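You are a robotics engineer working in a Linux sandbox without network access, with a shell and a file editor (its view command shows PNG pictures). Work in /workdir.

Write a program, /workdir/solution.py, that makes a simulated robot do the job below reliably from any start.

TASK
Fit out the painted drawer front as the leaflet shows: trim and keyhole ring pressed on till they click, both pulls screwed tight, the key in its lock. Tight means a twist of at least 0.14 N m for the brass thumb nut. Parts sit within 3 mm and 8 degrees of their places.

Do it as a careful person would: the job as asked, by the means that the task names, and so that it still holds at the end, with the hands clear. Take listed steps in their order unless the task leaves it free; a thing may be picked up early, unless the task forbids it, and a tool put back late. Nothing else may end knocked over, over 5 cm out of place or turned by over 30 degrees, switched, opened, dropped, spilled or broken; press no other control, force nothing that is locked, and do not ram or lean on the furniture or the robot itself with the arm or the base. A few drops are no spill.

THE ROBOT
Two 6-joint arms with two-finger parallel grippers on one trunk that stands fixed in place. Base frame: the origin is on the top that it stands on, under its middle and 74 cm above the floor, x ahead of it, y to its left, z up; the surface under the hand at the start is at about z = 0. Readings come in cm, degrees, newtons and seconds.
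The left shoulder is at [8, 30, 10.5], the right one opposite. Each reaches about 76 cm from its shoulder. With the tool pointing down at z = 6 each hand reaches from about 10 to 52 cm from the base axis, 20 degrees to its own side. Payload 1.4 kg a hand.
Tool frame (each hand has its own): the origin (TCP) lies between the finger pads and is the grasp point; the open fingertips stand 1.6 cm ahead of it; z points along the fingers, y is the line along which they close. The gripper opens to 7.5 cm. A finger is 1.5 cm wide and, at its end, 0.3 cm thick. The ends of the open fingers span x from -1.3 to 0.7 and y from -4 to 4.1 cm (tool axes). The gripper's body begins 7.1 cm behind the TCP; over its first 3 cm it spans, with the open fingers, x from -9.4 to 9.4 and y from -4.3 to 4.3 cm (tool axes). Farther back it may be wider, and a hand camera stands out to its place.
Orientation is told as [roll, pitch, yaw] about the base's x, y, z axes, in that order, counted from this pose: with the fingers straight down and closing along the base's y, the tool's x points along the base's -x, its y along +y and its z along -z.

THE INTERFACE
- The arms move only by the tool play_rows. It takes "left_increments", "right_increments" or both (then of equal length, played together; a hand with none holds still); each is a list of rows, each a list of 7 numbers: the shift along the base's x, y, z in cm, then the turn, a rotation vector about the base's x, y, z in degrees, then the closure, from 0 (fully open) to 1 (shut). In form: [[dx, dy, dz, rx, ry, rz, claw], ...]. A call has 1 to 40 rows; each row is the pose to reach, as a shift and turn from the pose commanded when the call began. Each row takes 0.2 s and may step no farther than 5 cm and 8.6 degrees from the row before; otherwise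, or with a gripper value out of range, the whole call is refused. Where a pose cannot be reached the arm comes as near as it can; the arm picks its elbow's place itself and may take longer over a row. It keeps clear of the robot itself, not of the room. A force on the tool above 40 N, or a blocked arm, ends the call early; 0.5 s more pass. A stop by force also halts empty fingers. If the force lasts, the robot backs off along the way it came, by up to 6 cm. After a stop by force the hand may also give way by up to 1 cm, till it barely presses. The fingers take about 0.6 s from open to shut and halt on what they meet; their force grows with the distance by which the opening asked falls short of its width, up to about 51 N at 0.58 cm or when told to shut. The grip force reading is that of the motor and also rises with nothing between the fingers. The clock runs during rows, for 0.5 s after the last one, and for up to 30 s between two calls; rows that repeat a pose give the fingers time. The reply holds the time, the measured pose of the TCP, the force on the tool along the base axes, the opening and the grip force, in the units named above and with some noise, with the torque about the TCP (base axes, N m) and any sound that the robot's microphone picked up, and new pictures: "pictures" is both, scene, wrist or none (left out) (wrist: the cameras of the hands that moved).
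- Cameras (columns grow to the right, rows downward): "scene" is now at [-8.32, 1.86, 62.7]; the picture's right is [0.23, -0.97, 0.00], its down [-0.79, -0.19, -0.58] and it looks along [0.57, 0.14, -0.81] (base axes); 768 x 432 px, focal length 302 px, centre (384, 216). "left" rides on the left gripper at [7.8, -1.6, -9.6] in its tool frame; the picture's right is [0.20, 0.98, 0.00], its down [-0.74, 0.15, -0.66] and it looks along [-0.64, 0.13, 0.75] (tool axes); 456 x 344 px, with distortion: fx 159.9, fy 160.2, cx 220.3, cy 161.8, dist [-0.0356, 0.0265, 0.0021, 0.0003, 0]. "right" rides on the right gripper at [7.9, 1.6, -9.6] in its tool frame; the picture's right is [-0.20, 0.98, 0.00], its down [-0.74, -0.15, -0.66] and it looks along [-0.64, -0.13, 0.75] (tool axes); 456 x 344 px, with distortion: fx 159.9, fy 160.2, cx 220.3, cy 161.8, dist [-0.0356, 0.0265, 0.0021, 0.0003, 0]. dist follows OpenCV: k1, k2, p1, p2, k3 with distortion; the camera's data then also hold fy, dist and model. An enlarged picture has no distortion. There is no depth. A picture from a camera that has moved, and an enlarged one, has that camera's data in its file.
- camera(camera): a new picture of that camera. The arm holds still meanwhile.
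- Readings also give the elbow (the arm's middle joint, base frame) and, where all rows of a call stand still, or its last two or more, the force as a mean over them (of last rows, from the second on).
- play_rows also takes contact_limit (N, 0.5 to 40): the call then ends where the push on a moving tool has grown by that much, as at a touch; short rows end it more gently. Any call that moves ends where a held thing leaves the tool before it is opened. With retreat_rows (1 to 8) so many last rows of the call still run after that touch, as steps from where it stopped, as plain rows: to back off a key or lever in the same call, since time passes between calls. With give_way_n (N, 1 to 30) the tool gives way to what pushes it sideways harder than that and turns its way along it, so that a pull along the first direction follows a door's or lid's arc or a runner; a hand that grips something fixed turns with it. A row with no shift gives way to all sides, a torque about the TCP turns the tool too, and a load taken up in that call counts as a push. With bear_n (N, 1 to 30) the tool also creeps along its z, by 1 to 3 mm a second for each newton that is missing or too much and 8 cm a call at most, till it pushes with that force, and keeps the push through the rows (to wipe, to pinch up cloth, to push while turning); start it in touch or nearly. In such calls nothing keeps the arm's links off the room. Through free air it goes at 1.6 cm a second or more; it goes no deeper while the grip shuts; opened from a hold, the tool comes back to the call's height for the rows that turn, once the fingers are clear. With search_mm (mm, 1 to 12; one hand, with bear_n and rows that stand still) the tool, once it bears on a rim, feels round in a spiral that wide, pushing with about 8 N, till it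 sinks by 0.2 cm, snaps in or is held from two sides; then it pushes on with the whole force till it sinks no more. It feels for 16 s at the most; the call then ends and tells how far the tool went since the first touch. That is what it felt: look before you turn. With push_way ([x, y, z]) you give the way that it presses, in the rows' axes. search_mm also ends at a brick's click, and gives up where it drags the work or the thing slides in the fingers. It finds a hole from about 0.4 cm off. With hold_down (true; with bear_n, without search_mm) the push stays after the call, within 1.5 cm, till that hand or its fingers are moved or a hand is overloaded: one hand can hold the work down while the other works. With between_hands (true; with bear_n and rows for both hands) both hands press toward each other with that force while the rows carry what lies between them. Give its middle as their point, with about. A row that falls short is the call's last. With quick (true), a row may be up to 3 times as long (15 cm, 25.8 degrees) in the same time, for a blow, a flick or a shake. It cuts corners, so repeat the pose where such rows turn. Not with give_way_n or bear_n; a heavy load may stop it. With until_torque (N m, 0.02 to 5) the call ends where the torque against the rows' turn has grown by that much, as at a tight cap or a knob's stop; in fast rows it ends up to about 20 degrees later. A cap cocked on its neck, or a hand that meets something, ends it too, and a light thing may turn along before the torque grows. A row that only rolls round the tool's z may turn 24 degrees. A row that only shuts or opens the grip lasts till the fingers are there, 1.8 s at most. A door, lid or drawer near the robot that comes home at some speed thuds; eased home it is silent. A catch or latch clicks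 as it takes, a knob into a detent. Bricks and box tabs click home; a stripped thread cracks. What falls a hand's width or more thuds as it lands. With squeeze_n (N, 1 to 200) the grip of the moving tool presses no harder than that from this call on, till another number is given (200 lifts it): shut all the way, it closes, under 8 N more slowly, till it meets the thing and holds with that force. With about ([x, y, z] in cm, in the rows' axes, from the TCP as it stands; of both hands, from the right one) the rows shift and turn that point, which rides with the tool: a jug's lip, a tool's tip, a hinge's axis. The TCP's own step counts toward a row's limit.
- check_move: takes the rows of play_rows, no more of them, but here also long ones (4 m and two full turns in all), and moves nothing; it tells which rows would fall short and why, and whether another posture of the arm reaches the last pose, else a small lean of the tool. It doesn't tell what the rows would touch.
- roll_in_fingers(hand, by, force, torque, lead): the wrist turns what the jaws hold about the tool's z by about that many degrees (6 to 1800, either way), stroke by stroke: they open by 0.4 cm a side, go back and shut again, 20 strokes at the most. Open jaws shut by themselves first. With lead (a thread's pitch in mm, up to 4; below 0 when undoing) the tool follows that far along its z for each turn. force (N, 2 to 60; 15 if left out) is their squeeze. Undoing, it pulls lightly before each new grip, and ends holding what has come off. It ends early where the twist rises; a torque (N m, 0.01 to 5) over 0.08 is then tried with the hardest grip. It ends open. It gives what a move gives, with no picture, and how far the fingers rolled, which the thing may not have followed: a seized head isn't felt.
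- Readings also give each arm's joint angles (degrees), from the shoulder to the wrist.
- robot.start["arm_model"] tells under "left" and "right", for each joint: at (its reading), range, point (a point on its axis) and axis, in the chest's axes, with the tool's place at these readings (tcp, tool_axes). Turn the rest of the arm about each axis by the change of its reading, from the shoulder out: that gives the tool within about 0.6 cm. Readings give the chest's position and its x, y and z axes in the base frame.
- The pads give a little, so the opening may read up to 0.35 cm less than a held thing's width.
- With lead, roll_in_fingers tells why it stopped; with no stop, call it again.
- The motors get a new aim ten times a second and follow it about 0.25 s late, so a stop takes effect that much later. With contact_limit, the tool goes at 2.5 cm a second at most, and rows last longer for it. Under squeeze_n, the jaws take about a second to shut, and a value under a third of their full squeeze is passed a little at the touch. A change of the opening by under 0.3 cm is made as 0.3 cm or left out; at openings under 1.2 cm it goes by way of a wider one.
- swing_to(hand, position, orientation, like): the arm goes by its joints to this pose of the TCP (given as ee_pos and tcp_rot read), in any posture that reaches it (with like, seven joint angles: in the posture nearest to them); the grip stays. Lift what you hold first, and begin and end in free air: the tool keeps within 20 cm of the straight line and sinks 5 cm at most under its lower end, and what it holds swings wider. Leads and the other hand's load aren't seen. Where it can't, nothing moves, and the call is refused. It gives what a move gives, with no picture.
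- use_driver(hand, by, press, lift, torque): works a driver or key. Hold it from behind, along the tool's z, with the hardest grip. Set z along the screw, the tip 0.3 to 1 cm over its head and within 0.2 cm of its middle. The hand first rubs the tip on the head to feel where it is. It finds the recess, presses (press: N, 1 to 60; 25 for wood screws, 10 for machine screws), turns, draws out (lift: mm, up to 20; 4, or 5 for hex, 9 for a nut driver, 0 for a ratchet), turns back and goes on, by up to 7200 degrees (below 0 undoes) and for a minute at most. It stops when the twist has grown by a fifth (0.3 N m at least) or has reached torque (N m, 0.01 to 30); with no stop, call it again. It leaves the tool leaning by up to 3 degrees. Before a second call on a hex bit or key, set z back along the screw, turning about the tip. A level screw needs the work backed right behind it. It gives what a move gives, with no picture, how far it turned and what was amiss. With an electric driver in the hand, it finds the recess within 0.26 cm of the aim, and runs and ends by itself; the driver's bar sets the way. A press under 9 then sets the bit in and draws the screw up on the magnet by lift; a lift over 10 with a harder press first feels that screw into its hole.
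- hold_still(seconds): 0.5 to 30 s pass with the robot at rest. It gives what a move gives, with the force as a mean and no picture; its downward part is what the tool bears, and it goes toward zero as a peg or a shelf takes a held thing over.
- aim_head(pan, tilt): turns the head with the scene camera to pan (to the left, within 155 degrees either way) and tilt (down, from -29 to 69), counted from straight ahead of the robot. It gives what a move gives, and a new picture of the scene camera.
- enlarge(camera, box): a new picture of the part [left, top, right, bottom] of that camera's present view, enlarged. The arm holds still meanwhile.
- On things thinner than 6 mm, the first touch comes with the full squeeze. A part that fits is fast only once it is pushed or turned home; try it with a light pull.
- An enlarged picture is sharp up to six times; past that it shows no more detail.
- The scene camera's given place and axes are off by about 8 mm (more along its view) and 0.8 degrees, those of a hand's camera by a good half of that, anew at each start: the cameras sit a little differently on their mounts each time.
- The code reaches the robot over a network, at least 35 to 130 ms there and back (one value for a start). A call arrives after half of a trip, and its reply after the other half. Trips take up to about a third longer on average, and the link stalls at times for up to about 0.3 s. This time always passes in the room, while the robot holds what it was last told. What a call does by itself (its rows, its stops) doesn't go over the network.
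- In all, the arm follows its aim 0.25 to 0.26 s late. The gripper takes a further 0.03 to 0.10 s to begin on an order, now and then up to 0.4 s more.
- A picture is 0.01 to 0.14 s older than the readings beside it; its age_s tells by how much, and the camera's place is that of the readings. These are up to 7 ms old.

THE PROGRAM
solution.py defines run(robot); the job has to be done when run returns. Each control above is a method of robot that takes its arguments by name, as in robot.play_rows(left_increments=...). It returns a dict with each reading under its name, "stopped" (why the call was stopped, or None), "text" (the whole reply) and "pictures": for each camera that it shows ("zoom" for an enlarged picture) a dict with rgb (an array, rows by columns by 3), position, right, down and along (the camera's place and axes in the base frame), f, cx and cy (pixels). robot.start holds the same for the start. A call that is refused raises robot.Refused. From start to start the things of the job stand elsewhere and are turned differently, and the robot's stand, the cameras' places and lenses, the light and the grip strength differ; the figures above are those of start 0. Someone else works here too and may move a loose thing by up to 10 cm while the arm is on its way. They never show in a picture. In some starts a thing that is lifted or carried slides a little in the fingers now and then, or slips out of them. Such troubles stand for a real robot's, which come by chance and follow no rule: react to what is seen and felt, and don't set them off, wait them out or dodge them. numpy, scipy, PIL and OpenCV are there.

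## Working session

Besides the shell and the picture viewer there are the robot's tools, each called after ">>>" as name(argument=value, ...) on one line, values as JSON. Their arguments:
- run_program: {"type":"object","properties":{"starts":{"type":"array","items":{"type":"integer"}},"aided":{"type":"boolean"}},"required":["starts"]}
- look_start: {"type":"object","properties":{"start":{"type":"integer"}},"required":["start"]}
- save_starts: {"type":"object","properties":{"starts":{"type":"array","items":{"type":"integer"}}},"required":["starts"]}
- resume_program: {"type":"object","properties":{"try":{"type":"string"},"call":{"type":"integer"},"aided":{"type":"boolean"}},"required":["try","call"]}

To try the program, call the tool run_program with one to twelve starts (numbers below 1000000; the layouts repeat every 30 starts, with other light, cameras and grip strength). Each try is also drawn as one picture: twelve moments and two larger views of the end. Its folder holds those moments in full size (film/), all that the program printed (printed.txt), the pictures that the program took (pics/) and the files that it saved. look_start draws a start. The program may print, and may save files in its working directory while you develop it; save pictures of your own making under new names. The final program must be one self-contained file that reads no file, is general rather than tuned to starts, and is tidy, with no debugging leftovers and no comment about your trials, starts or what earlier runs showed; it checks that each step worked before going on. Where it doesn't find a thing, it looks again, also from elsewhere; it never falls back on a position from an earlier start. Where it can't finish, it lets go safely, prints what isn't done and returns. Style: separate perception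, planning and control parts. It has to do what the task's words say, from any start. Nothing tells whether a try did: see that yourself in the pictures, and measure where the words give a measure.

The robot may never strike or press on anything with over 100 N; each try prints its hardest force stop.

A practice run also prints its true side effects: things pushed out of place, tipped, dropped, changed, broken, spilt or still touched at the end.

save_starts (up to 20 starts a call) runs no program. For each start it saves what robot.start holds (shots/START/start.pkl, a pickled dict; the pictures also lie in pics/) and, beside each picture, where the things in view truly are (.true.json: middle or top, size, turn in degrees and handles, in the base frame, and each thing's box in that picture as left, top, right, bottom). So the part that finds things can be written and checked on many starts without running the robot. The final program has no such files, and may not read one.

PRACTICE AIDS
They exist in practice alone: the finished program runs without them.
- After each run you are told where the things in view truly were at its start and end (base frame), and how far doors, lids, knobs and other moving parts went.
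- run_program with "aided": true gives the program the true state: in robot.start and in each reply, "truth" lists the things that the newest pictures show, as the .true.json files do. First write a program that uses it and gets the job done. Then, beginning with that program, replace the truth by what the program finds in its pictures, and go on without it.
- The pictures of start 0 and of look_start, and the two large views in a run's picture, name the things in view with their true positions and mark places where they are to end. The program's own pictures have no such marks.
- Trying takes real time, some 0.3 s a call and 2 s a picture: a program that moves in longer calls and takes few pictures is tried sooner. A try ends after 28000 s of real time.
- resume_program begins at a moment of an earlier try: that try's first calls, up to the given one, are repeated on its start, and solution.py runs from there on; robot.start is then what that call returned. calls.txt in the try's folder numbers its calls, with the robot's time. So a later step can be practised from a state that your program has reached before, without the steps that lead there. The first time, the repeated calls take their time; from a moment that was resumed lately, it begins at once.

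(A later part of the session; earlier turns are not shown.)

```bash
cd /workdir && cat src/p25_kit.py src/p27_parts.py src/p28_bench.py
```

```text
# ======================================================================================
# Models: the kit, its parts and the gripper
# The kit frame has its origin on the middle of the board's top, x away from the robot, y to its left.
# ======================================================================================

SHEET_LEVEL, TABLE_LEVEL = -2.0, -3.4
SHEET_OUTLINE, BOARD_OUTLINE = rectangle(16.44, 41.93, (5.78, 0)), rectangle(8.95, 23.94)
SIGNS = (1, -1)
LONG_SEAT_X, SHORT_SEAT_Y = 7.1, 22.1
STUD_X, STUD_YS, STUD_HEIGHT = 1.6, (10.3, 16.7), 1.75
BARREL, BARREL_HEIGHT = (0.4, 0.0), 0.8
PEG_HEIGHT = 0.69
LEAF_SEAT = (0.555, 4.42)
LEAF_PEGS = ((1.3, 4.7), (-1.1, 3.8))
LEAF_OUTLINE = np.c_[
    [3.59, 2.12, 1.89, 0.81, 0.30, -0.59, -1.20, -1.90, -2.41, -3.19,
     -3.49, -2.27, -1.32, -0.80, 0.18, 0.81, 1.49, 2.11, 2.50, 3.00],
    [1.72, 1.54, 2.11, 1.65, 2.12, 1.45, 1.71, 0.85, 0.92, -0.14,
     -1.35, -2.04, -1.65, -2.12, -1.46, -1.72, -0.86, -0.91, 0.04, 0.25]]
PLATE_QUARTER = np.array([(1.4, 0.6), (1.7, 1.42), (1.2, 2.2), (1.68, 3.12), (1.19, 4.0), (1.29, 4.71), (0.58, 5.42)])
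PLATE_THICKNESS, EYE_THICKNESS, EYE_SPACING = 0.5, 0.6, 3.2
KEY_BOW, KEY_HOLDER = 4.6, (20.3, -38.5)


def peg(centre):
    return (lathe([(0.3, 0), (0.3, PEG_HEIGHT - 0.11)], "peg", centre, 20)
            + lathe([(0.3, PEG_HEIGHT - 0.11), (0.2, PEG_HEIGHT)], "peg_top", centre, 20))


def board_pieces():
    pieces = prism(BOARD_OUTLINE, SHEET_LEVEL, 0, "paint", "paint_side", weight=0)[:-1]
    pieces += face(BOARD_OUTLINE, 0, "paint", weight=0.3)
    pegs = []
    for s in SIGNS:
        pieces += face(rectangle(0.63, 19.73, (s * LONG_SEAT_X, 0)), 0, "bare")
        pieces += face(rectangle(4.73, 0.63, (0, s * SHORT_SEAT_Y)), 0, "bare")
        pieces += face((0.87 * LEAF_OUTLINE + [0.5, 4.445]) * [1, s], 0, "bare")
        pegs += [(x, s * y) for x, y in LEAF_PEGS]
        for t in SIGNS:
            pieces += face(circle(1.405, (s * LONG_SEAT_X, t * SHORT_SEAT_Y)), 0, "bare")
            pegs += [(s * LONG_SEAT_X, t * SHORT_SEAT_Y), (s * LONG_SEAT_X, t * 15), (s * 3, t * SHORT_SEAT_Y)]
        for y in STUD_YS:
            pieces += lathe([(0.3, 0), (0.3, STUD_HEIGHT - 0.23), (0.2, STUD_HEIGHT)], "steel", (STUD_X, s * y), 20)
    pieces += [piece for centre in pegs for piece in peg(centre)]
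    pieces += lathe([(0.584, 0), (0.584, BARREL_HEIGHT)], "barrel", BARREL)
    pieces += face(circle(0.584, BARREL), BARREL_HEIGHT, "bright_steel") + face(circle(0.29, BARREL), BARREL_HEIGHT, "hole")
    return pieces


def block(half_x, half_y, centre, height, weight=0.0):
    return prism(rectangle(half_x, half_y, centre), SHEET_LEVEL, SHEET_LEVEL + height, "block", "block_side", weight=weight)


def sheet_pieces():
    """The plywood sheet with the jig round the board and the rests of the pulls and the key."""
    pieces = prism(SHEET_OUTLINE, TABLE_LEVEL, SHEET_LEVEL, "sheet", "ply_edge", weight=0)[:-1]
    pieces += face(SHEET_OUTLINE, SHEET_LEVEL, "sheet", weight=0.5)
    for s in SIGNS:
        pieces += block(0.8, 4.29, (1.1, s * 33.5), 0.45, 0.3)
        for t in SIGNS:
            pieces += block(0.6, 2.5, (s * 9.6, t * 21.5), 1.0) + block(2.5, 0.6, (s * 6.5, t * 24.6), 1.0)
            pieces += block(2.08, 0.29, (-7.2, s * 34.5 + t * 2.2), 0.8)
    return pieces + block(1.4, 1.4, KEY_HOLDER, 2.0, 0.5)


def moulding_pieces(length):
    pieces = prism(rectangle(0.785, length / 2 - 0.02), 0, 1.03, "walnut", "walnut_side")
    for y in np.linspace(-1, 1, length) * (length / 2 - 0.595):
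        pieces += bead(0.437, 1.14, 0.22, "gold", (0, y))
    return pieces


def disc(radius, height, side, end):
    return face(circle(radius), 0, end, -1) + lathe([(radius, 0), (radius, height)], side) + face(circle(radius), height, end)


def washer(radius, bore, height, side, end):
    return disc(radius, height, side, end) + face(circle(bore), height, "bore") + face(circle(bore), 0, "bore", -1)


def rosette_pieces():
    pieces = disc(1.69, 1.07, "walnut_side", "walnut") + bead(0.48, 1.24, 0.24, "orange")
    return pieces + [piece for centre in circle(0.983, count=8) for piece in bead(0.368, 1.24, 0.18, "gold", centre)]


def leaf_pieces(side):
    return prism(LEAF_OUTLINE * [1, side], 0, 1.11, "teal", "teal_side")


def plate_pieces():
    half = np.vstack([[(1.89, 0)], PLATE_QUARTER, [(0, 6)], PLATE_QUARTER[::-1] * [-1, 1]])
    pieces = prism(np.vstack([half, -half]), 0, 0.47, "brass_face", "brass")
    for s in SIGNS:
        hole = circle(0.355, (0, s * EYE_SPACING))
        pieces += face(hole, 0.47, "bore") + face(hole, 0, "bore", -1)
    boss = lathe([(0.9, 0.47), (0.9, 1.15), (0.5, 1.4)], "brass_face")[0]
    return pieces + [Piece(boss.points * [1, 1.6, 1], boss.material, None, boss.level, 0)]


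def bail_pieces():
    arm = np.array([(-0.7, 3.2, 0.3, 0.27), (-1.57, 3.29, 0.3, 0.28), (-2.71, 3.61, 0.3, 0.37), (-3.8, 3.1, 0.3, 0.465),
                    (-4.16, 1.95, 0.3, 0.385), (-4.3, 1.16, 0.3, 0.385)])
    knuckle = lathe([(0.46, -1.17), (0.77, -0.68), (0.77, 0.68), (0.46, 1.17)], "brass")
    pieces = moved(knuckle, make_pose(rotation(90 * X_AXIS), (-4.3, 0, 0.3)))
    for s in SIGNS:
        eye = washer(0.85, 0.36, EYE_THICKNESS, "brass", "brass_face")
        pieces += tube(arm * [1, s, 1, 1], "brass") + moved(eye, flat_pose(0, s * EYE_SPACING, 0))
    return pieces


def nut_pieces():
    return (lathe([(1.135, 0.12), (1.135, 1.025)], "brass")
            + lathe([(0.795, 1.6), (0.605, 2.085)], "bore") + lathe([(0.605, 2.085), (0.12, 2.4)], "brass_face"))


def key_pieces():
    bow = washer(1.2, 0.6, 0.46, "key", "key_face")
    bow = moved(bow, make_pose(rotation(90 * Y_AXIS), (-0.23, 0, KEY_BOW)))
    return lathe([(0.236, 0), (0.236, KEY_BOW - 1.2)], "key") + bow


KIT = Shape(sheet_pieces() + board_pieces())

OPEN_GAP, FINGERTIP = 7.5, 1.45
FINGER_TIP = [(0.62, 0, 1.38), (0.57, 0.294, 1.38), (-0.51, 0, 1.385), (-0.51, 0.294, 1.385)]
FINGER_WAIST = [(-0.03, 0, -1.33), (0.61, 0.769, -1.34), (-1.77, 0, -0.04), (-1.77, 0.615, -0.04)]
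FINGER_ROOT = [(-0.73, 0.271, -4.94), (0.665, 2.458, -5.41), (-5.39, 0.271, -3.92), (-5.39, 1.966, -3.92)]


def box_points(low, high):
    return np.array(list(itertools.product(*zip(low, high))), float)


def finger_pieces(gap):
    return [Piece((np.array(points) + [0, gap / 2, 0]) * [1, s, 1], "finger")
            for s in SIGNS for points in (FINGER_TIP + FINGER_WAIST, FINGER_WAIST + FINGER_ROOT)]


def gripper_shape(gap):
    """The fingers, whose edges count, and the carriages and housing, which only hide things."""
    reach = gap / 2 + 2.7
    boxes = [((-6.2, -reach, -7.5), (0.7, reach, -5.6)), ((-8, -5.2, -13), (0, 5.2, -7))]
    return Shape(finger_pieces(gap) + [Piece(box_points(*box), "finger", None, -8, 0) for box in boxes])


@dataclass(eq=False)
class Kind:
    """A kind of part. Its frame has its origin under it and z up, as it sits on the board."""
    name: str
    shape: Shape
    fixing: str          # "click", "lay", "screw" or "insert"
    seats: list          # its places on the board
    entry: float         # the height above its seat at which it first meets its peg, stud or barrel
    symmetry: int        # how many turns about z leave it looking the same
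    pinches: list        # (middle of the pads, the tool's turns about z, width, cost); at turn 0 the fingers close along y
    floor: float = 0.25  # fingertips that come from above stay over this
    drop: float = 0.0    # it is let go this high above its seat
    rests: tuple = (0,)  # the tilts about y at which it can lie
    rights: float = 0.0  # let go at this tilt, it still falls back on its base


@dataclass(eq=False)
class Part:
    kind: Kind
    pose: np.ndarray
    seat: np.ndarray = None


def across(width, z, *places):
    return [((0, y, z), (90, -90), width, 0.4 * abs(y)) for y in places]


def round_about(width, z):
    return [((0, 0, z), range(0, 360, 15), width, 0)]


PULL_Y = sum(STUD_YS) / 2
LONG_MOULDING = Kind("long moulding", Shape(moulding_pieces(40)), "click", [flat_pose(s * LONG_SEAT_X, 0, 0) for s in SIGNS],
                     PEG_HEIGHT, 2, across(1.56, 0.65, 0, 2, -2, 4, -4, 7, -7))
SHORT_MOULDING = Kind("short moulding", Shape(moulding_pieces(10)), "click",
                      [flat_pose(0, s * SHORT_SEAT_Y, 0, 90) for s in SIGNS],
                      PEG_HEIGHT, 2, across(1.56, 0.65, 0, 1.5, -1.5, 3, -3))
ROSETTE = Kind("rosette", Shape(rosette_pieces()), "click",
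               [flat_pose(s * LONG_SEAT_X, t * SHORT_SEAT_Y, 0) for s in SIGNS for t in SIGNS],
               PEG_HEIGHT, 8, round_about(3.38, 0.65), rests=(0, 37, 90, 180), rights=52.5)
LEAVES = [Kind(name, Shape(leaf_pieces(s)), "click", [flat_pose(LEAF_SEAT[0], s * LEAF_SEAT[1], 0)], PEG_HEIGHT, 1,
               [((0, 0, 0.65), (s * 22, s * 22 + 180), 3.7, 0)]) for name, s in (("left leaf", 1), ("right leaf", -1))]
RING = Kind("keyhole ring", Shape(washer(1.3, 0.62, 0.9, "brass", "brass_face")), "click", [flat_pose(*BARREL, 0)],
            BARREL_HEIGHT, 24, round_about(2.58, 0.6), 0.2, rests=(0, 45, 90), rights=52.5)
PLATE = Kind("back plate", Shape(plate_pieces()), "lay", [flat_pose(STUD_X, s * PULL_Y, 0) for s in SIGNS],
             STUD_HEIGHT, 2, across(3.8, 0.2, 0), -0.3, 0.55)
BAIL = Kind("bail", Shape(bail_pieces()), "lay", [flat_pose(STUD_X, s * PULL_Y, PLATE_THICKNESS) for s in SIGNS],
            STUD_HEIGHT - PLATE_THICKNESS, 1, [((-4.3, 0, 0.3), (90, -90), 1.54, 0)], -0.15, 0.15)
NUT_SEAT_Z = PLATE_THICKNESS + EYE_THICKNESS
NUT = Kind("thumb nut", Shape(nut_pieces()), "screw", [flat_pose(STUD_X, s * y, NUT_SEAT_Z) for s in SIGNS for y in STUD_YS],
           STUD_HEIGHT - NUT_SEAT_Z, 24, round_about(2.2, 0.6), 0.2, rests=(0, 90, 120), rights=37.5)
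KEY = Kind("key", Shape(key_pieces()), "insert", [flat_pose(*BARREL, -1.2)], BARREL_HEIGHT + 1.2, 2,
           across(0.45, KEY_BOW, 0) + [((x, 0, KEY_BOW), (0, 180), 2.4, 6) for x in (0.4, -0.4)], rests=(0, 90))
LEAFLET_ORDER = [LONG_MOULDING, SHORT_MOULDING, ROSETTE, *LEAVES, RING, PLATE, BAIL, NUT, KEY]


class Relief:
    """The heights of things that stand on the table, on a grid."""
    CELL, CORNER, CELLS = 0.15, np.array([-36.0, -66.0]), (560, 880)

    def __init__(self, pieces=()):
        self.heights = np.full(self.CELLS, TABLE_LEVEL, np.float32)
        for piece in sorted(pieces, key=lambda piece: piece.points[:, 2].max()):
            cells = (((piece.points[:, :2] - self.CORNER) / self.CELL - 0.5)[:, ::-1] * 16).astype(np.int32)
            outline = cv2.convexHull(cells) if piece.normal is None else cells
            cv2.fillPoly(self.heights, [outline], float(piece.points[:, 2].max()), shift=4)
        self.widened = {}

    @classmethod
    def places(cls):
        """The middle of each cell, on the table."""
        grid = (np.stack(np.indices(cls.CELLS, np.float32), axis=-1) + 0.5) * cls.CELL + cls.CORNER
        return np.dstack([grid, np.full(cls.CELLS, TABLE_LEVEL)])

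    @classmethod
    def brush(cls, radius):
        size = 2 * int(round(radius / cls.CELL)) + 1
        return cv2.getStructuringElement(cv2.MORPH_ELLIPSE, (size, size))

    def height(self, points, margin=0.0):
        """The greatest height within the margin round each point; with a margin below zero, the least."""
        if margin not in self.widened:
            self.widened[margin] = (cv2.dilate if margin > 0 else cv2.erode)(self.heights, self.brush(abs(margin)))
        cells = np.clip(((points[..., :2] - self.CORNER) / self.CELL).astype(int), 0, np.array(self.CELLS) - 1)
        return self.widened[margin][cells[..., 0], cells[..., 1]]

    def clearance(self, poses, points, margin=0.0):
        """How far the lowest of the points stays above things, in each of the poses."""
        points = carry_points(poses, points)
        return (points[..., 2] - self.height(points, margin)).min(axis=-1)

    def landed(self, shape, pose, way):
        """The pose moved to where the shape, coming along the way, first touches something."""
        poses = np.array([shifted(pose, way / -way[2] * depth) for depth in np.arange(-6, 6, 0.2)])
        rooms = self.clearance(poses, shape.skin, -0.15)
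        first = np.argmax(rooms < 0.2)
        return shifted(poses[first], way / -way[2] * max(rooms[first], 0))


class Bench:
    """What is known to be on the table."""

    def __init__(self):
        self.parts, self.clutter, self.made = [], Relief(), {}

    def loose(self, kind=None):
        return [part for part in self.parts if part.seat is None and kind in (None, part.kind)]

    def free_seats(self, kind):
        return [seat for seat in kind.seats if not any(part.seat is seat for part in self.parts)]

    def missing(self, kind):
        return len(kind.seats) - sum(part.kind is kind for part in self.parts)

    def remembered(self, make, parts):
        key = (make, *((part.kind.name, part.pose.tobytes(), part.seat is None) for part in parts))
        if key not in self.made:
            pieces = list(KIT.pieces)
            for part in parts:
                pieces += moved(part.kind.shape.pieces, part.pose, 0 if part.seat is None else 0.3)
            self.made = dict([*self.made.items()][-3:] + [(key, make(pieces))])
        return self.made[key]

    def scenery(self, without=()):
        """The kit and the parts as one shape, in which the edges of loose parts don't count."""
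        return self.remembered(Shape, [part for part in self.parts if part not in without])

    def relief(self, without=()):
        return self.remembered(Relief, [part for part in self.parts if part not in without])
```

```bash
cd /workdir && cat src/p30_vision.py
```

```text
# ======================================================================================
# Perception: fitting the models to pictures
# ======================================================================================

COLOURS = {
    "table": (80, 74, 68), "sheet": (175, 160, 130), "ply_edge": (110, 95, 65), "block": (180, 148, 98),
    "block_side": (135, 105, 65), "paint": (210, 120, 42), "paint_side": (115, 55, 28),
    "bare": (172, 142, 92), "peg": (125, 95, 58), "peg_top": (190, 152, 102), "steel": (150, 146, 140),
    "barrel": (150, 85, 35), "bright_steel": (185, 185, 185), "hole": (25, 18, 12),
    "walnut": (88, 62, 48), "walnut_side": (55, 36, 28), "gold": (215, 158, 48), "orange": (215, 100, 35),
    "teal": (45, 128, 112), "teal_side": (28, 85, 72), "brass": (140, 100, 32), "brass_face": (150, 110, 36),
    "bore": (85, 60, 22), "key": (125, 118, 105), "key_face": (125, 112, 90), "finger": (45, 44, 42),
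}
MATERIALS = list(COLOURS)
SHINY = ("brass", "brass_face", "bore", "steel", "key", "key_face", "barrel")
GROUNDS = ("table", "sheet", "block", "paint", "bare")
MIRROR_TINTS = {"brass": (0.25, 0.75, -0.2)}
NEAR_PLANE = 0.5


def tones(rgb):
    """Two hue measures and a brightness; their differences hardly depend on the light."""
    logs = np.log(np.asarray(rgb, np.float32) + 8)
    red, green, blue = logs[..., 0], logs[..., 1], logs[..., 2]
    return np.stack([red - green, (red + green) / 2 - blue, 0.15 * red + 0.25 * green + 0.1 * blue], axis=-1)


def contrast(inner, outer):
    """The change of tones across an edge; zero where shine makes it unsure. Brass walls mirror the ground."""
    if inner in MIRROR_TINTS and outer in GROUNDS:
        return -np.array(MIRROR_TINTS[inner])
    change = tones(COLOURS[outer]) - tones(COLOURS[inner])
    return 0 * change if np.linalg.norm(change) < 0.45 and (inner in SHINY or outer in SHINY) else change


CONTRASTS = np.array([[contrast(inner, outer) for outer in MATERIALS] for inner in MATERIALS])


class View:
    """A picture without distortion, and the pose of its camera."""

    def __init__(self, rgb, focal, centre, pose):
        self.rgb, self.focal, self.centre, self.pose = rgb, focal, np.asarray(centre, float), pose
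        self.size = np.array(rgb.shape[1::-1])

    def smooth(self):
        return cv2.GaussianBlur(self.rgb.astype(np.float32), (0, 0), 0.7)

    def halved(self):
        width, height = self.size // 2
        rgb = cv2.resize(self.rgb[:2 * height, :2 * width], (width, height), interpolation=cv2.INTER_AREA)
        return View(rgb, self.focal / 2, self.centre / 2, self.pose)

    def cropped(self, low, high):
        return View(self.rgb[low[1]:high[1], low[0]:high[0]], self.focal, self.centre - low, self.pose)

    def window(self, points, margin):
        """The corners of the part of the picture that shows the points."""
        pixels = self.project(points)
        low = np.clip(pixels.min(axis=0) - margin, 0, self.size - 8).astype(int)
        return low, np.clip(pixels.max(axis=0) + margin, low + 8, self.size).astype(int)

    def pixels(self, in_camera):
        return self.centre + self.focal * in_camera[..., :2] / np.maximum(in_camera[..., 2:], 1e-3)

    def project(self, points):
        return self.pixels(apply(inverse(self.pose), points))

    def rays(self, pixels):
        slopes = (np.asarray(pixels, float) - self.centre) / self.focal
        return np.concatenate([slopes, np.ones_like(slopes[..., :1])], axis=-1) @ self.pose[:3, :3].T

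    def on_level(self, pixels, z):
        """Where the rays through the pixels meet the level z."""
        rays = self.rays(pixels)
        return self.pose[:3, 3] + rays * (z - self.pose[2, 3]) / np.minimum(rays[..., 2:], -1e-3)

    def inside(self, pixels, margin=0):
        return np.all((pixels >= margin) & (pixels < self.size - margin), axis=-1)

    def sample(self, pixels, image=None):
        grid = (pixels - 0.5).astype(np.float32)
        return cv2.remap(self.smooth if image is None else image, grid[..., 0], grid[..., 1], cv2.INTER_LINEAR,
                         borderMode=cv2.BORDER_REPLICATE)

    def limits(self):
        """Planes (normal, offset) in the camera's frame that bound what it shows, with a small margin."""
        low, high = (-20 - self.centre) / self.focal, (self.size + 20 - self.centre) / self.focal
        return np.array([[0, 0, 1, -NEAR_PLANE], [1, 0, -low[0], 0], [0, 1, -low[1], 0],
                         [-1, 0, high[0], 0], [0, -1, high[1], 0]])


def clip_polygon(points, planes):
    for plane in planes:
        side = points @ plane[:3] + plane[3]
        if len(points) == 0 or side.min() >= 0:
            continue
        after, side_after = np.roll(points, -1, axis=0), np.roll(side, -1)
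        crosses = (side >= 0) != (side_after >= 0)
        share = side / np.where(crosses, side - side_after, 1)
        both = np.stack([points, points + share[:, None] * (after - points)], axis=1)
        points = both[np.c_[side >= 0, crosses]]
    return points


class Drawing:
    """What a view would show of some bodies, which are (shape, pose) pairs, the hindmost first."""

    def __init__(self, view, bodies, under=None):
        self.view, self.under = view, under
        self.ids = np.zeros(view.rgb.shape[:2], np.int32) if under is None else under.ids.copy()
        self.materials = [MATERIALS.index("table")] if under is None else list(under.materials)
        self.levels = [TABLE_LEVEL] if under is None else list(under.levels)
        self.outlines = [self.draw(shape, pose) for shape, pose in bodies]

    def draw(self, shape, pose):
        view, planes, outlines = self.view, self.view.limits(), []
        to_camera = inverse(view.pose) @ pose
        if np.any((apply(to_camera, shape.corners) @ planes[:, :3].T + planes[:, 3]).max(axis=0) < 0):
            return outlines
        points = apply(to_camera, shape.points)
        sides = points @ planes[:, :3].T + planes[:, 3]
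        hidden = (np.maximum.reduceat(sides, shape.ends[:-1]) < 0).any(axis=1)
        cut = (np.minimum.reduceat(sides, shape.ends[:-1]) < 0).any(axis=1)
        levels = np.minimum.reduceat(apply(pose, shape.points)[:, 2], shape.ends[:-1])
        for index in shape.painting_order(inverse(to_camera)[:3, 3]):
            if hidden[index]:
                continue
            piece, outline = shape.pieces[index], points[shape.ends[index]:shape.ends[index + 1]]
            if piece.normal is None:
                outline = outline[outline[:, 2] > NEAR_PLANE]
                outline = outline[cv2.convexHull(view.pixels(outline).astype(np.float32), returnPoints=False)[:, 0]]
            if cut[index]:
                outline = clip_polygon(outline, planes)
            if len(outline) < 3:
                continue
            pixels = view.pixels(outline)
            if cv2.contourArea(pixels.astype(np.float32), True) < 0:
                outline, pixels = outline[::-1], pixels[::-1]
            cv2.fillPoly(self.ids, [np.round((pixels - 0.5) * 16).astype(np.int32)], len(self.materials), shift=4)
            outlines.append((len(self.materials), piece.weight, outline))
            self.materials.append(MATERIALS.index(piece.material))
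            self.levels.append(levels[index])
        return outlines

    def material_map(self):
        return np.array(self.materials, np.uint8)[self.ids]

    def level_map(self):
        """The least height that what each pixel shows may have."""
        return np.array(self.levels, np.float32)[self.ids]

    def edges(self, body, spacing):
        """Evenly spaced samples of a body's visible edges between different materials."""
        view, outlines = self.view, [o for o in self.outlines[body] if o[1] > 0]
        if not outlines:
            return None
        starts = np.vstack([o[2] for o in outlines])
        ends = np.vstack([np.roll(o[2], -1, axis=0) for o in outlines])
        owner = np.repeat(np.arange(len(outlines)), [len(o[2]) for o in outlines])
        run = view.pixels(ends) - view.pixels(starts)
        length = np.linalg.norm(run, axis=1) + 1e-9
        total = np.cumsum(length)
        marks = np.arange(spacing / 2, total[-1], spacing)
        index = np.searchsorted(total, marks)
        share = (1 - (total[index] - marks) / length[index])[:, None]
        near, far = (1 - share) / starts[index, 2:], share / ends[index, 2:]
        points = (near * starts[index] + far * ends[index]) / (near + far)
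        normals = run[index, ::-1] * [1, -1] / length[index, None]
        pixels = view.pixels(points)
        keep = view.inside(pixels, 4)
        points, normals, pixels, owner = points[keep], normals[keep], pixels[keep], owner[index][keep]
        inner, outer = (self.ids[tuple((pixels + side * normals).astype(int).T[::-1])] for side in (-1.5, 1.8))
        ids, materials = np.array([o[0] for o in outlines])[owner], np.array(self.materials)
        points = apply(view.pose, points)
        keep = (inner == ids) & (outer < ids) & (materials[inner] != materials[outer])
        if self.under is not None and len(self.under.levels) > 1:
            keep &= points[:, 2] > np.array(self.levels)[self.under.ids[tuple(pixels.astype(int).T[::-1])]] - 0.4
        if not keep.any():
            return None
        return Edges(view, points[keep], pixels[keep], normals[keep], materials[inner[keep]],
                     materials[outer[keep]], np.array([o[1] for o in outlines])[owner[keep]])


@dataclass
class Edges:
    """Edge samples of a model in one view, and how far from them the picture shows its edges."""
    view: View
    points: np.ndarray
    pixels: np.ndarray
    normals: np.ndarray
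    inner: np.ndarray
    outer: np.ndarray
    weights: np.ndarray
    offsets: np.ndarray = None
    strengths: np.ndarray = None

    def search(self, reach):
        """Finds, along each normal, the nearby change of colour that suits the two materials best."""
        stride = max(0.5, reach / 14)
        steps = np.arange(-np.ceil(reach / stride) - 3, np.ceil(reach / stride) + 4) * stride
        lines = self.pixels[:, None] + steps[None, :, None] * self.normals[:, None]
        along = self.normals[:, None, ::-1] * [1, -1] * max(1.0, stride)
        colour = sum(self.view.sample(lines + side * along) for side in (-1, 0, 1)) / 3
        tone = tones(colour)
        change = tone[:, 4:] - tone[:, :-4]
        expected = CONTRASTS[self.inner, self.outer]
        size = np.linalg.norm(expected, axis=1, keepdims=True)
        unsure = size == 0
        magnitude = np.linalg.norm(change, axis=2)
        matching = np.einsum("nsk,nk->ns", change, expected / np.maximum(size, 1e-6))
        response = np.where(unsure, magnitude, np.maximum(matching, 0) ** 2 / (magnitude + 1e-6))
        middle, rows = steps[2:-2], np.arange(len(lines))
        peaks = (response[:, 1:-1] >= response[:, :-2]) & (response[:, 1:-1] > response[:, 2:])
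        best = 1 + np.argmax(peaks * response[:, 1:-1] * np.exp(-0.5 * (middle[1:-1] / (0.7 * reach)) ** 2), axis=1)
        self.strengths = peaks[rows, best - 1] * response[rows, best] / np.where(unsure, 0.3, 0.6 * size)[:, 0]
        self.offsets = middle[best] + stride * self.centre_of_change(colour, best + 2)
        self.strengths *= self.view.inside(self.pixels + self.offsets[:, None] * self.normals, 2)
        return self

    @staticmethod
    def centre_of_change(colour, index):
        """Where, counted from the index, each line of colours is half way through its change."""
        window = np.clip(index[:, None] + np.arange(-3, 4), 0, colour.shape[1] - 1)
        local = colour[np.arange(len(colour))[:, None], window]
        slope = np.maximum(np.einsum("nsk,nk->ns", np.diff(local, axis=1), local[:, -1] - local[:, 0]), 0) ** 2
        return slope @ (np.arange(6) - 2.5) / (slope.sum(axis=1) + 1e-9)

    def trust(self):
        return self.weights * np.clip((self.strengths - 0.12) / 0.4, 0, 1)

    def linearised(self, change, origin):
        """Residuals in pixels once the body has undergone a change, and their slopes for a further step."""
        view, points = self.view, apply(change, self.points)
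        in_camera = apply(inverse(view.pose), points)
        residuals = ((view.pixels(in_camera) - self.pixels) * self.normals).sum(axis=1) - self.offsets
        slope = np.c_[self.normals, -(self.normals * in_camera[:, :2]).sum(axis=1) / in_camera[:, 2]]
        slope = slope * (view.focal / in_camera[:, 2:]) @ view.pose[:3, :3].T
        return residuals, np.c_[slope, np.radians(np.cross(points - origin, slope))]


@dataclass
class Fit:
    pose: np.ndarray
    covariance: np.ndarray
    match: float = 0.0
    samples: int = 0
    edges: list = field(default_factory=list)


def spread(shift, turn, axes=np.eye(3), lever=np.zeros(3)):
    """The covariance of a pose that may shift along and turn about the axes, about a point a lever away."""
    mixing = np.zeros((6, 6))
    mixing[:3, :3] = axes * shift
    mixing[3:, 3:] = axes * turn
    mixing[:3, 3:] = np.radians(np.cross(lever, mixing[3:, 3:].T)).T
    return mixing @ mixing.T


def fit_shape(views, shape, pose, covariance, reaches, behind=(), in_front=(), spacing=3.0, prior=None):
    """Moves a shape until its edges lie on those of the views; reaches are search widths in pixels.

    The pose is drawn toward the prior pose, or else the first pose, as firmly as the covariance says.
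    """
    prior = pose if prior is None else prior
    firmness = np.linalg.inv(covariance)
    grounds = [Drawing(view, behind) for view in views]
    finest = max(view.focal for view in views)
    found = []
    for reach in reaches:
        found = []
        for view, ground in zip(views, grounds):
            edges = Drawing(view, [(shape, pose), *in_front], ground).edges(0, spacing)
            if edges is not None:
                found.append(edges.search(max(2.0, reach * view.focal / finest)))
        if not found:
            return Fit(pose, covariance)
        drawn = inverse(pose)
        widths = np.concatenate([np.full(len(e.points), max(2.0, reach * e.view.focal / finest)) for e in found])
        trust = np.concatenate([e.trust() for e in found])
        for narrowing in (0.8, 0.6, 0.45, 0.3, 0.3):
            residuals, slopes = map(np.concatenate, zip(*(e.linearised(pose @ drawn, pose[:3, 3]) for e in found)))
            weights = trust / (1 + (residuals / (narrowing * widths)) ** 2) ** 2 / (0.45 * widths) ** 2
            normal = slopes.T @ (slopes * weights[:, None]) + firmness
            step = np.linalg.solve(normal, firmness @ step_between(pose, prior) - slopes.T @ (weights * residuals))
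            pose = nudged(pose, step)
    counted = np.concatenate([e.weights for e in found])
    match = (np.minimum(2 * trust, counted) / (1 + (residuals / 1.2) ** 4)).sum() / counted.sum()
    return Fit(pose, np.linalg.inv(normal), match, len(residuals), found)
```

```bash
cd /workdir && cat src/p35_finding.py src/p50_kinematics.py src/p55_errors.py
```

```text
# ======================================================================================
# Perception: finding the kit and its loose parts
# ======================================================================================

# The tones of the parts' materials, how widely they scatter, and the materials that have them.
LOOKS = [((0.28, 1.0, 2.35), (0.07, 0.22, 0.17), ("brass", "brass_face", "bore", "gold", "orange")),
         ((0.29, 0.41, 2.05), (0.06, 0.1, 0.17), ("walnut", "walnut_side")),
         ((-0.7, -0.18, 2.3), (0.2, 0.2, 0.18), ("teal", "teal_side")),
         ((0.08, 0.18, 2.36), (0.04, 0.09, 0.1), ("key", "key_face"))]
LOOK_OF = np.array([next((i for i, look in enumerate(LOOKS) if name in look[2]), -1) for name in MATERIALS])
GROUND_SCATTER = np.array([0.035, 0.08, 0.13], np.float32)
SEARCHED = rectangle(30, 55, (5, 0))


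def within(points, outline):
    return np.all((points[..., :2] > outline.min(axis=0)) & (points[..., :2] < outline.max(axis=0)), axis=-1)


def find_kit(view):
    """The fit of the kit to a view given in the base frame, by way of the board's paint."""
    cell, half = 0.5, 140
    places = np.dstack([*(np.indices((2 * half, 2 * half)) - half) * cell + [[[30]], [[0]]],
                        np.full((2 * half, 2 * half), -TABLE_LEVEL)])
    pixels = view.project(places)
    warmth = tones(view.sample(pixels))[..., :2].sum(axis=2)
    painted = (warmth > np.median(warmth) + 0.7) & view.inside(pixels)
    guesses = []
    for yaw in range(-45, 46, 3):
        stencil = np.zeros((121, 121), np.float32)
        corners = apply(flat_pose(0, 0, 0, yaw), at_height(BOARD_OUTLINE, 0))[:, 1::-1] / cell + 60
        cv2.fillPoly(stencil, [np.round(corners).astype(np.int32)], 1)
        stencil = 2 * stencil - cv2.dilate(stencil, np.ones((9, 9)))
        cover = cv2.filter2D(painted.astype(np.float32), -1, stencil, borderType=cv2.BORDER_CONSTANT)
        guesses.append((cover.max(), flat_pose(*places.reshape(-1, 3)[cover.argmax()], yaw)))
    guess = max(guesses, key=lambda guess: guess[0])[1]
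    fits = [fit_shape([view], KIT, guess @ flat_pose(x, y, 0), spread(np.array([2, 2, 1]), np.array([1, 1, 3])),
                      [8, 6, 4, 3, 2]) for x, y in [(0, 0), *circle(1.5, count=4)]]
    return max(fits, key=lambda fit: fit.match)


def smooth_field(places, values, scatter):
    """A polynomial function of place through most of the values."""
    x, y = ((places[:, :2] - places[:, :2].mean(axis=0)) / (places[:, :2].std(axis=0) + 2)).T.astype(np.float32)
    terms = np.stack([np.ones_like(x), x, y, x * x, x * y, y * y, x ** 3, x ** 4], axis=1)
    middle, some = np.median(values, axis=0), slice(None, None, len(x) // 2000 + 1)
    factors = np.zeros((8, 3))
    for width in (8, 5, 3, 2, 1.5, 1.5):
        misses = (values[some] - middle - terms[some] @ factors) / (scatter * width)
        weighted = terms[some] / (1 + (misses ** 2).sum(axis=1, keepdims=True)) ** 2
        factors = np.linalg.solve(weighted.T @ terms[some] + 2 * np.eye(8), weighted.T @ (values[some] - middle))
    return middle + terms @ factors.astype(np.float32)


@dataclass(eq=False)
class Sighting:
    kind: Kind
    fit: Fit
    area: float
    quality: float


class Finder:
    """Finds the parts that a view shows besides the known bodies."""
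    LEAST_QUALITY = 0.3

    def __init__(self, view, bodies, relief, region=SEARCHED):
        self.view, self.bodies, self.relief = view, bodies, relief
        self.coarse = coarse = view.halved() if view.size[0] > 800 else view
        drawing = Drawing(coarse, bodies)
        materials, self.levels = drawing.material_map(), drawing.level_map()
        self.places = coarse.on_level(np.dstack(np.indices(materials.shape)[::-1]) + 0.5, self.levels[..., None])
        tone = tones(coarse.smooth)
        sheet = materials == MATERIALS.index("sheet")
        if sheet.sum() > 200:
            tone += tones(COLOURS["sheet"]) - np.median(tone[sheet], axis=0)
        self.table = materials == MATERIALS.index("table")
        self.strangeness = np.full(materials.shape, np.nan, np.float32)
        for name in (*GROUNDS, "ply_edge", "block_side", "paint_side"):
            shown = materials == MATERIALS.index(name)
            usual = shown & within(self.places, rectangle(24, 49, (3, 0)))
            if usual.sum() > 30:
                field = smooth_field(self.places[usual], tone[usual], GROUND_SCATTER)
                expected = np.tile(np.median(field, axis=0), (shown.sum(), 1))
                expected[usual[shown]] = field
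                self.strangeness[shown] = np.linalg.norm((tone[shown] - expected) / GROUND_SCATTER, axis=1)
        self.odds = np.array([np.minimum(self.strangeness, 4.0) - np.linalg.norm((tone - np.float32(mean)) / np.float32(scatter), axis=2)
                              for mean, scatter, _ in LOOKS])
        self.odds = np.clip(np.nan_to_num(self.odds) / 1.5, -1, 1)
        borders = cv2.morphologyEx(materials, cv2.MORPH_GRADIENT, np.ones((3, 3))) > 0
        self.odds[:, borders] *= 0.45
        self.open = within(self.places, region) & ~self.paper()

    def on_grid(self, mask):
        pixels = self.coarse.project(Relief.places())
        return (self.coarse.sample(pixels, mask.astype(np.uint8)) > 0) & self.coarse.inside(pixels)

    def paper(self):
        """The pixels of the leaflet, whose drawings aren't parts, and of other large foreign things."""
        foreign = self.on_grid(self.table & (self.strangeness > 2.2) & (self.odds[:3].max(axis=0) < 0)).astype(np.uint8)
        foreign = cv2.morphologyEx(foreign, cv2.MORPH_OPEN, Relief.brush(0.3))
        blocked = Relief()
        blocked.heights = cv2.erode(cv2.dilate(foreign, np.ones((41, 81))), np.ones((47, 87)))
        return self.table & (blocked.height(self.places) > 0)

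    def clutter(self):
        """A relief of the foreign things: low ones, but rising behind the sheet as the leaflet does."""
        foreign = self.on_grid(self.table & (self.strangeness > 2.5)).astype(np.uint8)
        foreign = cv2.morphologyEx(foreign, cv2.MORPH_OPEN, Relief.brush(0.9))
        foreign = cv2.morphologyEx(foreign, cv2.MORPH_CLOSE, np.ones((31, 31)))
        behind = Relief.places()[..., 0] - SHEET_OUTLINE[:, 0].max() - 4
        relief = Relief()
        relief.heights += (foreign * (3 + np.clip(1.6 * behind, 0, 20))).astype(np.float32)
        return relief

    def scale(self, place):
        """The width of a pixel at that place."""
        return apply(inverse(self.coarse.pose), place)[2] / self.coarse.focal

    def stencils(self, kind, pose):
        """The corner of a window round the part, and for each look the pixels in it that would have it."""
        low, high = self.coarse.window(apply(pose, kind.shape.corners), 1)
        looks = LOOK_OF[Drawing(self.coarse.cropped(low, high), [(kind.shape, pose)]).material_map()]
        return low, [(look, (looks == look).astype(np.float32)) for look in np.unique(looks) if look >= 0]

    def support(self, kind, pose, reach):
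        """The best shift of the part within the reach, the pixels that then speak for it, and its area."""
        low, stencils = self.stencils(kind, pose)
        if not stencils:
            return np.zeros(2), 0, 1
        first = np.maximum(low - reach, 0)
        last = low + stencils[0][1].shape[::-1] + reach
        window = np.s_[first[1]:last[1], first[0]:last[0]]
        odds = self.odds[(slice(None), *window)]
        least = np.where(self.levels[window] > apply(pose, kind.shape.points)[:, 2].min() + 0.5, -0.15, -1).astype(np.float32)
        shared = odds[[look for look, _ in stencils]].max(axis=0)
        votes = sum(cv2.matchTemplate(np.maximum((odds[look] + shared) / 2, least), stencil, cv2.TM_CCORR)
                    for look, stencil in stencils)
        _, most, _, corner = cv2.minMaxLoc(votes)
        return first + corner - low, most, sum(stencil.sum() for _, stencil in stencils)

    def guesses(self, kind, rows, columns):
        """The likeliest poses of a kind of part on a blob of pixels."""
        pixels, level = np.c_[columns, rows] + 0.5, self.levels[rows, columns].min()
        places = self.coarse.on_level(pixels, level + 0.7)
        middle, centre = places.mean(axis=0), (kind.shape.low + kind.shape.high) / 2
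        along = np.linalg.eigh(np.cov(places[:, :2].T))[1][:, 1]
        reach = (np.ptp(pixels, axis=0) / 2).astype(int) + 3
        found, step = [], 30 if kind.shape.radius < 2 else 15
        for tilt in kind.rests:
            for yaw in np.arange(0, 360 / (kind.symmetry if tilt % 180 == 0 else 1), step):
                axes = rotation((np.degrees(np.arctan2(along[1], along[0])) + yaw) * Z_AXIS) @ rotation(tilt * Y_AXIS)
                height = level - ((kind.shape.points - centre) @ axes[2]).min()
                pose = make_pose(axes, self.coarse.on_level(pixels.mean(axis=0), height) - axes @ centre)
                shift, votes, area = self.support(kind, pose, reach)
                if area > 6 * len(pixels):
                    break
                target = self.coarse.on_level(pixels.mean(axis=0) + shift, height)
                found.append((votes * self.scale(middle) ** 2, votes / area, make_pose(axes, target - axes @ centre)))
        return sorted(found, key=lambda guess: -guess[0])[:4]

    def sighting(self, kind, pose):
        """The fit of a part that lies about so."""
        pose = self.relief.landed(kind.shape, pose, pose[:3, 3] - self.view.pose[:3, 3])
        view = self.view.cropped(*self.view.window(apply(pose, kind.shape.corners), 20))
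        tilt = 8 if tilt_of(pose) > 1 else 3
        fit = fit_shape([view], kind.shape, pose, spread(np.array([0.5, 0.5, 0.15]), np.array([tilt, tilt, 10])),
                        [7, 5, 3, 2], self.bodies, spacing=2.0)
        _, votes, area = self.support(kind, fit.pose, 0)
        return Sighting(kind, fit, votes * self.scale(pose[:3, 3]) ** 2, fit.match * min(1, max(votes, 0) / area / 0.6))

    def explain(self, kinds, rows, columns):
        """The best sighting of each kind that could make a blob, the likeliest first."""
        guesses = [(*guess, kind) for kind in kinds for guess in self.guesses(kind, rows, columns) if guess[1] > 0.15]
        most = max((guess[0] for guess in guesses), default=0)
        sightings = [self.sighting(kind, pose) for area, _, pose, kind in guesses if area > 0.7 * most]
        sightings = [sighting for sighting in sightings if sighting.quality > self.LEAST_QUALITY]
        return sorted(sightings, key=lambda sighting: -sighting.area * sighting.fit.match ** 2)

    def search(self, kinds):
        """For each thing in view that may be a part, the ways to explain it."""
        looks = np.unique([LOOK_OF[MATERIALS.index(piece.material)] for kind in kinds for piece in kind.shape.pieces])
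        blobs = ((self.odds[looks].max(axis=0) > 0.5) & self.open).astype(np.uint8)
        blobs = cv2.morphologyEx(cv2.morphologyEx(blobs, cv2.MORPH_CLOSE, np.ones((3, 3))), cv2.MORPH_OPEN, np.ones((3, 3)))
        things = []
        for _ in range(60):
            count, labels, sizes, middles = cv2.connectedComponentsWithStats(blobs)
            areas = [size * self.scale(self.places[int(row), int(column)]) ** 2
                     for size, (column, row) in zip(sizes[1:, cv2.CC_STAT_AREA], middles[1:])]
            if count < 2 or max(areas) < 1.0:
                break
            rows, columns = np.nonzero(labels == 1 + np.argmax(areas))
            sightings = self.explain(kinds, rows, columns)
            if sightings:
                things.append(sightings)
                drawn = Drawing(self.coarse, [(sightings[0].kind.shape, sightings[0].fit.pose)]).ids > 0
                covered = cv2.dilate(drawn.astype(np.uint8), np.ones((5, 5))) > 0
                self.odds[:, drawn], self.strangeness[covered], blobs[covered] = 0, 0, 0
            if not sightings or blobs[rows, columns].all():
                blobs[rows, columns] = 0
        return things


def assign(things, counts):
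    """Chooses one explanation for each thing, and of each kind no more than its count."""
    options = [(sighting.quality * (sighting.area * sighting.fit.match ** 2 / (thing[0].area * thing[0].fit.match ** 2)) ** 2,
                index, sighting) for index, thing in enumerate(things) for sighting in thing]
    chosen = {}
    for merit, index, sighting in sorted(options, key=lambda option: -option[0]):
        room = counts.get(sighting.kind, 0) - sum(other.kind is sighting.kind for other in chosen.values())
        if index not in chosen and room > 0 and merit > Finder.LEAST_QUALITY:
            chosen[index] = sighting
    return list(chosen.values())


# ======================================================================================
# Planning: the arms' kinematics
# ======================================================================================

JOINTS = [0, 1, 3, 4, 5, 6]
JOINT_MARGIN = np.array([5, 5, 8, 3, 5, 4])


def signed_angle(axis, source, target):
    """The turn about the axis that takes the source direction nearest to the target; rows broadcast."""
    sine = (np.cross(source, target) * axis).sum(axis=-1)
    cosine = (source * target).sum(axis=-1) - (source * axis).sum(axis=-1) * (target * axis).sum(axis=-1)
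    return np.degrees(np.arctan2(sine, cosine))


def turned(vectors, axis, angle):
    """The vectors turned about the axis; rows broadcast."""
    angle = np.radians(np.asarray(angle))[..., None]
    along = axis * (vectors * axis).sum(axis=-1, keepdims=True)
    return along + (vectors - along) * np.cos(angle) + np.cross(axis, vectors) * np.sin(angle)


class Linkage:
    """One arm's six joints in the kit frame: a swivel, three parallel hinges, a wrist yaw and a roll."""

    def __init__(self, model, chest):
        self.rest = np.array(model["at"])[JOINTS]
        self.limits = np.array(model["range"])[JOINTS]
        self.points = apply(chest, np.array(model["point"])[JOINTS])
        self.axes = np.array([unit(axis) for axis in np.array(model["axis"])[JOINTS]]) @ chest[:3, :3].T
        self.tool = chest @ make_pose(Rotation.from_matrix(np.transpose(model["tool_axes"])).as_matrix(), model["tcp"])
        self.wrist = self.points[4] + self.axes[4] * ((self.points[5] - self.points[4]) @ self.axes[4])

    def chain(self, angles):
        """The tool's pose, and a point on and the direction of each joint's axis."""
        link, points, axes = np.eye(4), [], []
        for point, axis, change in zip(self.points, self.axes, angles - self.rest):
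            points.append(apply(link, point))
            axes.append(link[:3, :3] @ axis)
            turn = rotation(axis * change)
            link = link @ make_pose(turn, point - turn @ point)
        return link @ self.tool, np.array(points), np.array(axes)

    def pose(self, angles):
        return self.chain(angles)[0]

    def solve(self, poses):
        """The elbow-up joint angles for each pose; not a number where the arm is too short."""
        change = np.asarray(poses) @ inverse(self.tool)
        swivel, hinge, yaw, roll = self.axes[[0, 1, 4, 5]]
        foot, shoulder, elbow, cuff = self.points[:4]
        wrist = change[..., :3, :3] @ self.wrist + change[..., :3, 3] - foot
        first = signed_angle(swivel, np.cross(hinge, Z_AXIS), wrist)
        wrist, roll_now, yaw_now = (turned(v, swivel, -first) for v in (wrist, change[..., :3, :3] @ roll,
                                                                        change[..., :3, :3] @ yaw))
        pitch = signed_angle(hinge, np.cross(hinge, roll), np.cross(hinge, roll_now))
        span = wrist + foot - turned(self.wrist - cuff, hinge, pitch) - shoulder
        upper, lower = elbow - shoulder, cuff - elbow
        lengths = np.linalg.norm([upper, lower], axis=1)
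        cosine = ((span ** 2).sum(axis=-1) - lengths @ lengths) / (2 * lengths.prod())
        third = np.degrees(np.arccos(np.where(np.abs(cosine) < 1, cosine, np.nan))) - signed_angle(hinge, upper, lower)
        second = signed_angle(hinge, upper + turned(lower, hinge, third), span)
        yaw_axis = turned(yaw, hinge, pitch)
        fifth = signed_angle(yaw_axis, turned(roll, hinge, pitch), roll_now)
        sixth = signed_angle(roll_now, yaw_axis, yaw_now)
        angles = self.rest + np.stack([first, second, third, pitch - second - third, fifth, sixth], axis=-1)
        middle = self.limits.mean(axis=1)
        return (angles - middle + 180) % 360 - 180 + middle

    def slack(self, angles):
        """How many degrees the angles keep from the nearest limit; below zero where they can't be taken."""
        room = np.minimum(angles - self.limits[:, 0], self.limits[:, 1] - angles) - JOINT_MARGIN
        return np.nan_to_num(room, nan=-180).min(axis=-1)

    def upper_arms(self, angles):
        """The shoulder and the elbow at each set of angles."""
        foot, shoulder, elbow = self.points[:3]
        change = angles - self.rest
        elbow = shoulder + turned(elbow - shoulder, self.axes[1], change[..., 1])
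        return [foot + turned(point - foot, self.axes[0], change[..., 0]) for point in (shoulder, elbow)]


class ArmErrors:
    """A Kalman filter for where the tool truly is, given what the motors read.

    Its state holds the arm's footing (shift and turn), and each joint's offset, sag under its load, and play.
    """
    PLAY = np.array([0.25, 0.2, 0.2, 0.3, 0.4, 0.5])
    PLAY_TRAVEL = 25.0
    USUAL_LOADS = np.array([1, 90, 45, 10, 8, 8])
    JITTER = np.diag([0.02] * 3 + [0.06] * 3) ** 2

    def __init__(self, linkage, angles):
        self.linkage, self.angles = linkage, angles
        self.state = np.zeros(24)
        self.covariance = np.diag(np.r_[1.0, 1.0, 0.5, 0.4, 0.4, 1.0, [1.5] * 6, [1.2] * 6, self.PLAY] ** 2)

    def loads(self, angles):
        tool, points, axes = self.linkage.chain(angles)
        masses = [(2, 1.5, points[2]), (3, 1.0, points[3]), (6, 0.8, apply(tool, (-3.5, 0, -10)))]
        torques = sum(mass * (np.arange(6) < joints) * (np.cross(place - points, -Z_AXIS) * axes).sum(axis=1)
                      for joints, mass, place in masses)
        return torques / self.USUAL_LOADS

    def footing(self):
        foot = make_pose(position=self.linkage.points[0])
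        return nudged(foot, self.state[:6]) @ inverse(foot)

    def slips(self, angles):
        """By how much the joints truly stand off these readings."""
        offsets, sags, play = self.state[6:].reshape(3, 6)
        return offsets + sags * self.loads(angles) + play

    def true_pose(self, angles):
        return self.footing() @ self.linkage.pose(angles + self.slips(angles))

    def correction(self, angles):
        """The motion that takes the pose read at these angles to the true one."""
        return self.true_pose(angles) @ inverse(self.linkage.pose(angles))

    def angles_for(self, poses):
        """Roughly the angles to be read when the tool truly has each of the poses."""
        return self.linkage.solve(inverse(self.footing()) @ poses) - self.slips(self.angles)

    def reading_for(self, pose):
        """The pose to be read when the tool truly has this one."""
        reading = pose
        for _ in range(3):
            angles = self.linkage.solve(reading)
            reading = inverse(self.correction(self.angles if np.isnan(angles).any() else angles)) @ pose
        return reading

    def follow(self, angles):
        """The play of the joints is the less known the farther they have moved."""
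        kept = np.r_[np.ones(18), np.full(6, np.exp(-np.linalg.norm(angles - self.angles) / self.PLAY_TRAVEL))]
        self.angles, self.state = angles, self.state * kept
        self.covariance = self.covariance * np.outer(kept, kept) + np.diag((1 - kept ** 2) * np.tile(self.PLAY, 4) ** 2)

    def slopes(self):
        tool, points, axes = self.linkage.chain(self.angles)
        joints = np.vstack([np.radians(np.cross(axes, tool[:3, 3] - points)).T, axes.T])
        return np.hstack([carried_to(tool[:3, 3] - points[0]), joints, joints * self.loads(self.angles), joints])

    def doubt(self):
        """The covariance of the tool's pose."""
        slopes = self.slopes()
        return slopes @ self.covariance @ slopes.T + self.JITTER

    def learn(self, step, covariance):
        """Takes in a sighting that has moved the believed pose by the step and narrowed its doubt to the covariance."""
        doubt = self.doubt()
        gain = self.covariance @ self.slopes().T @ np.linalg.inv(doubt)
        self.state = self.state + gain @ step
        self.covariance = self.covariance - gain @ (doubt - covariance) @ gain.T
```

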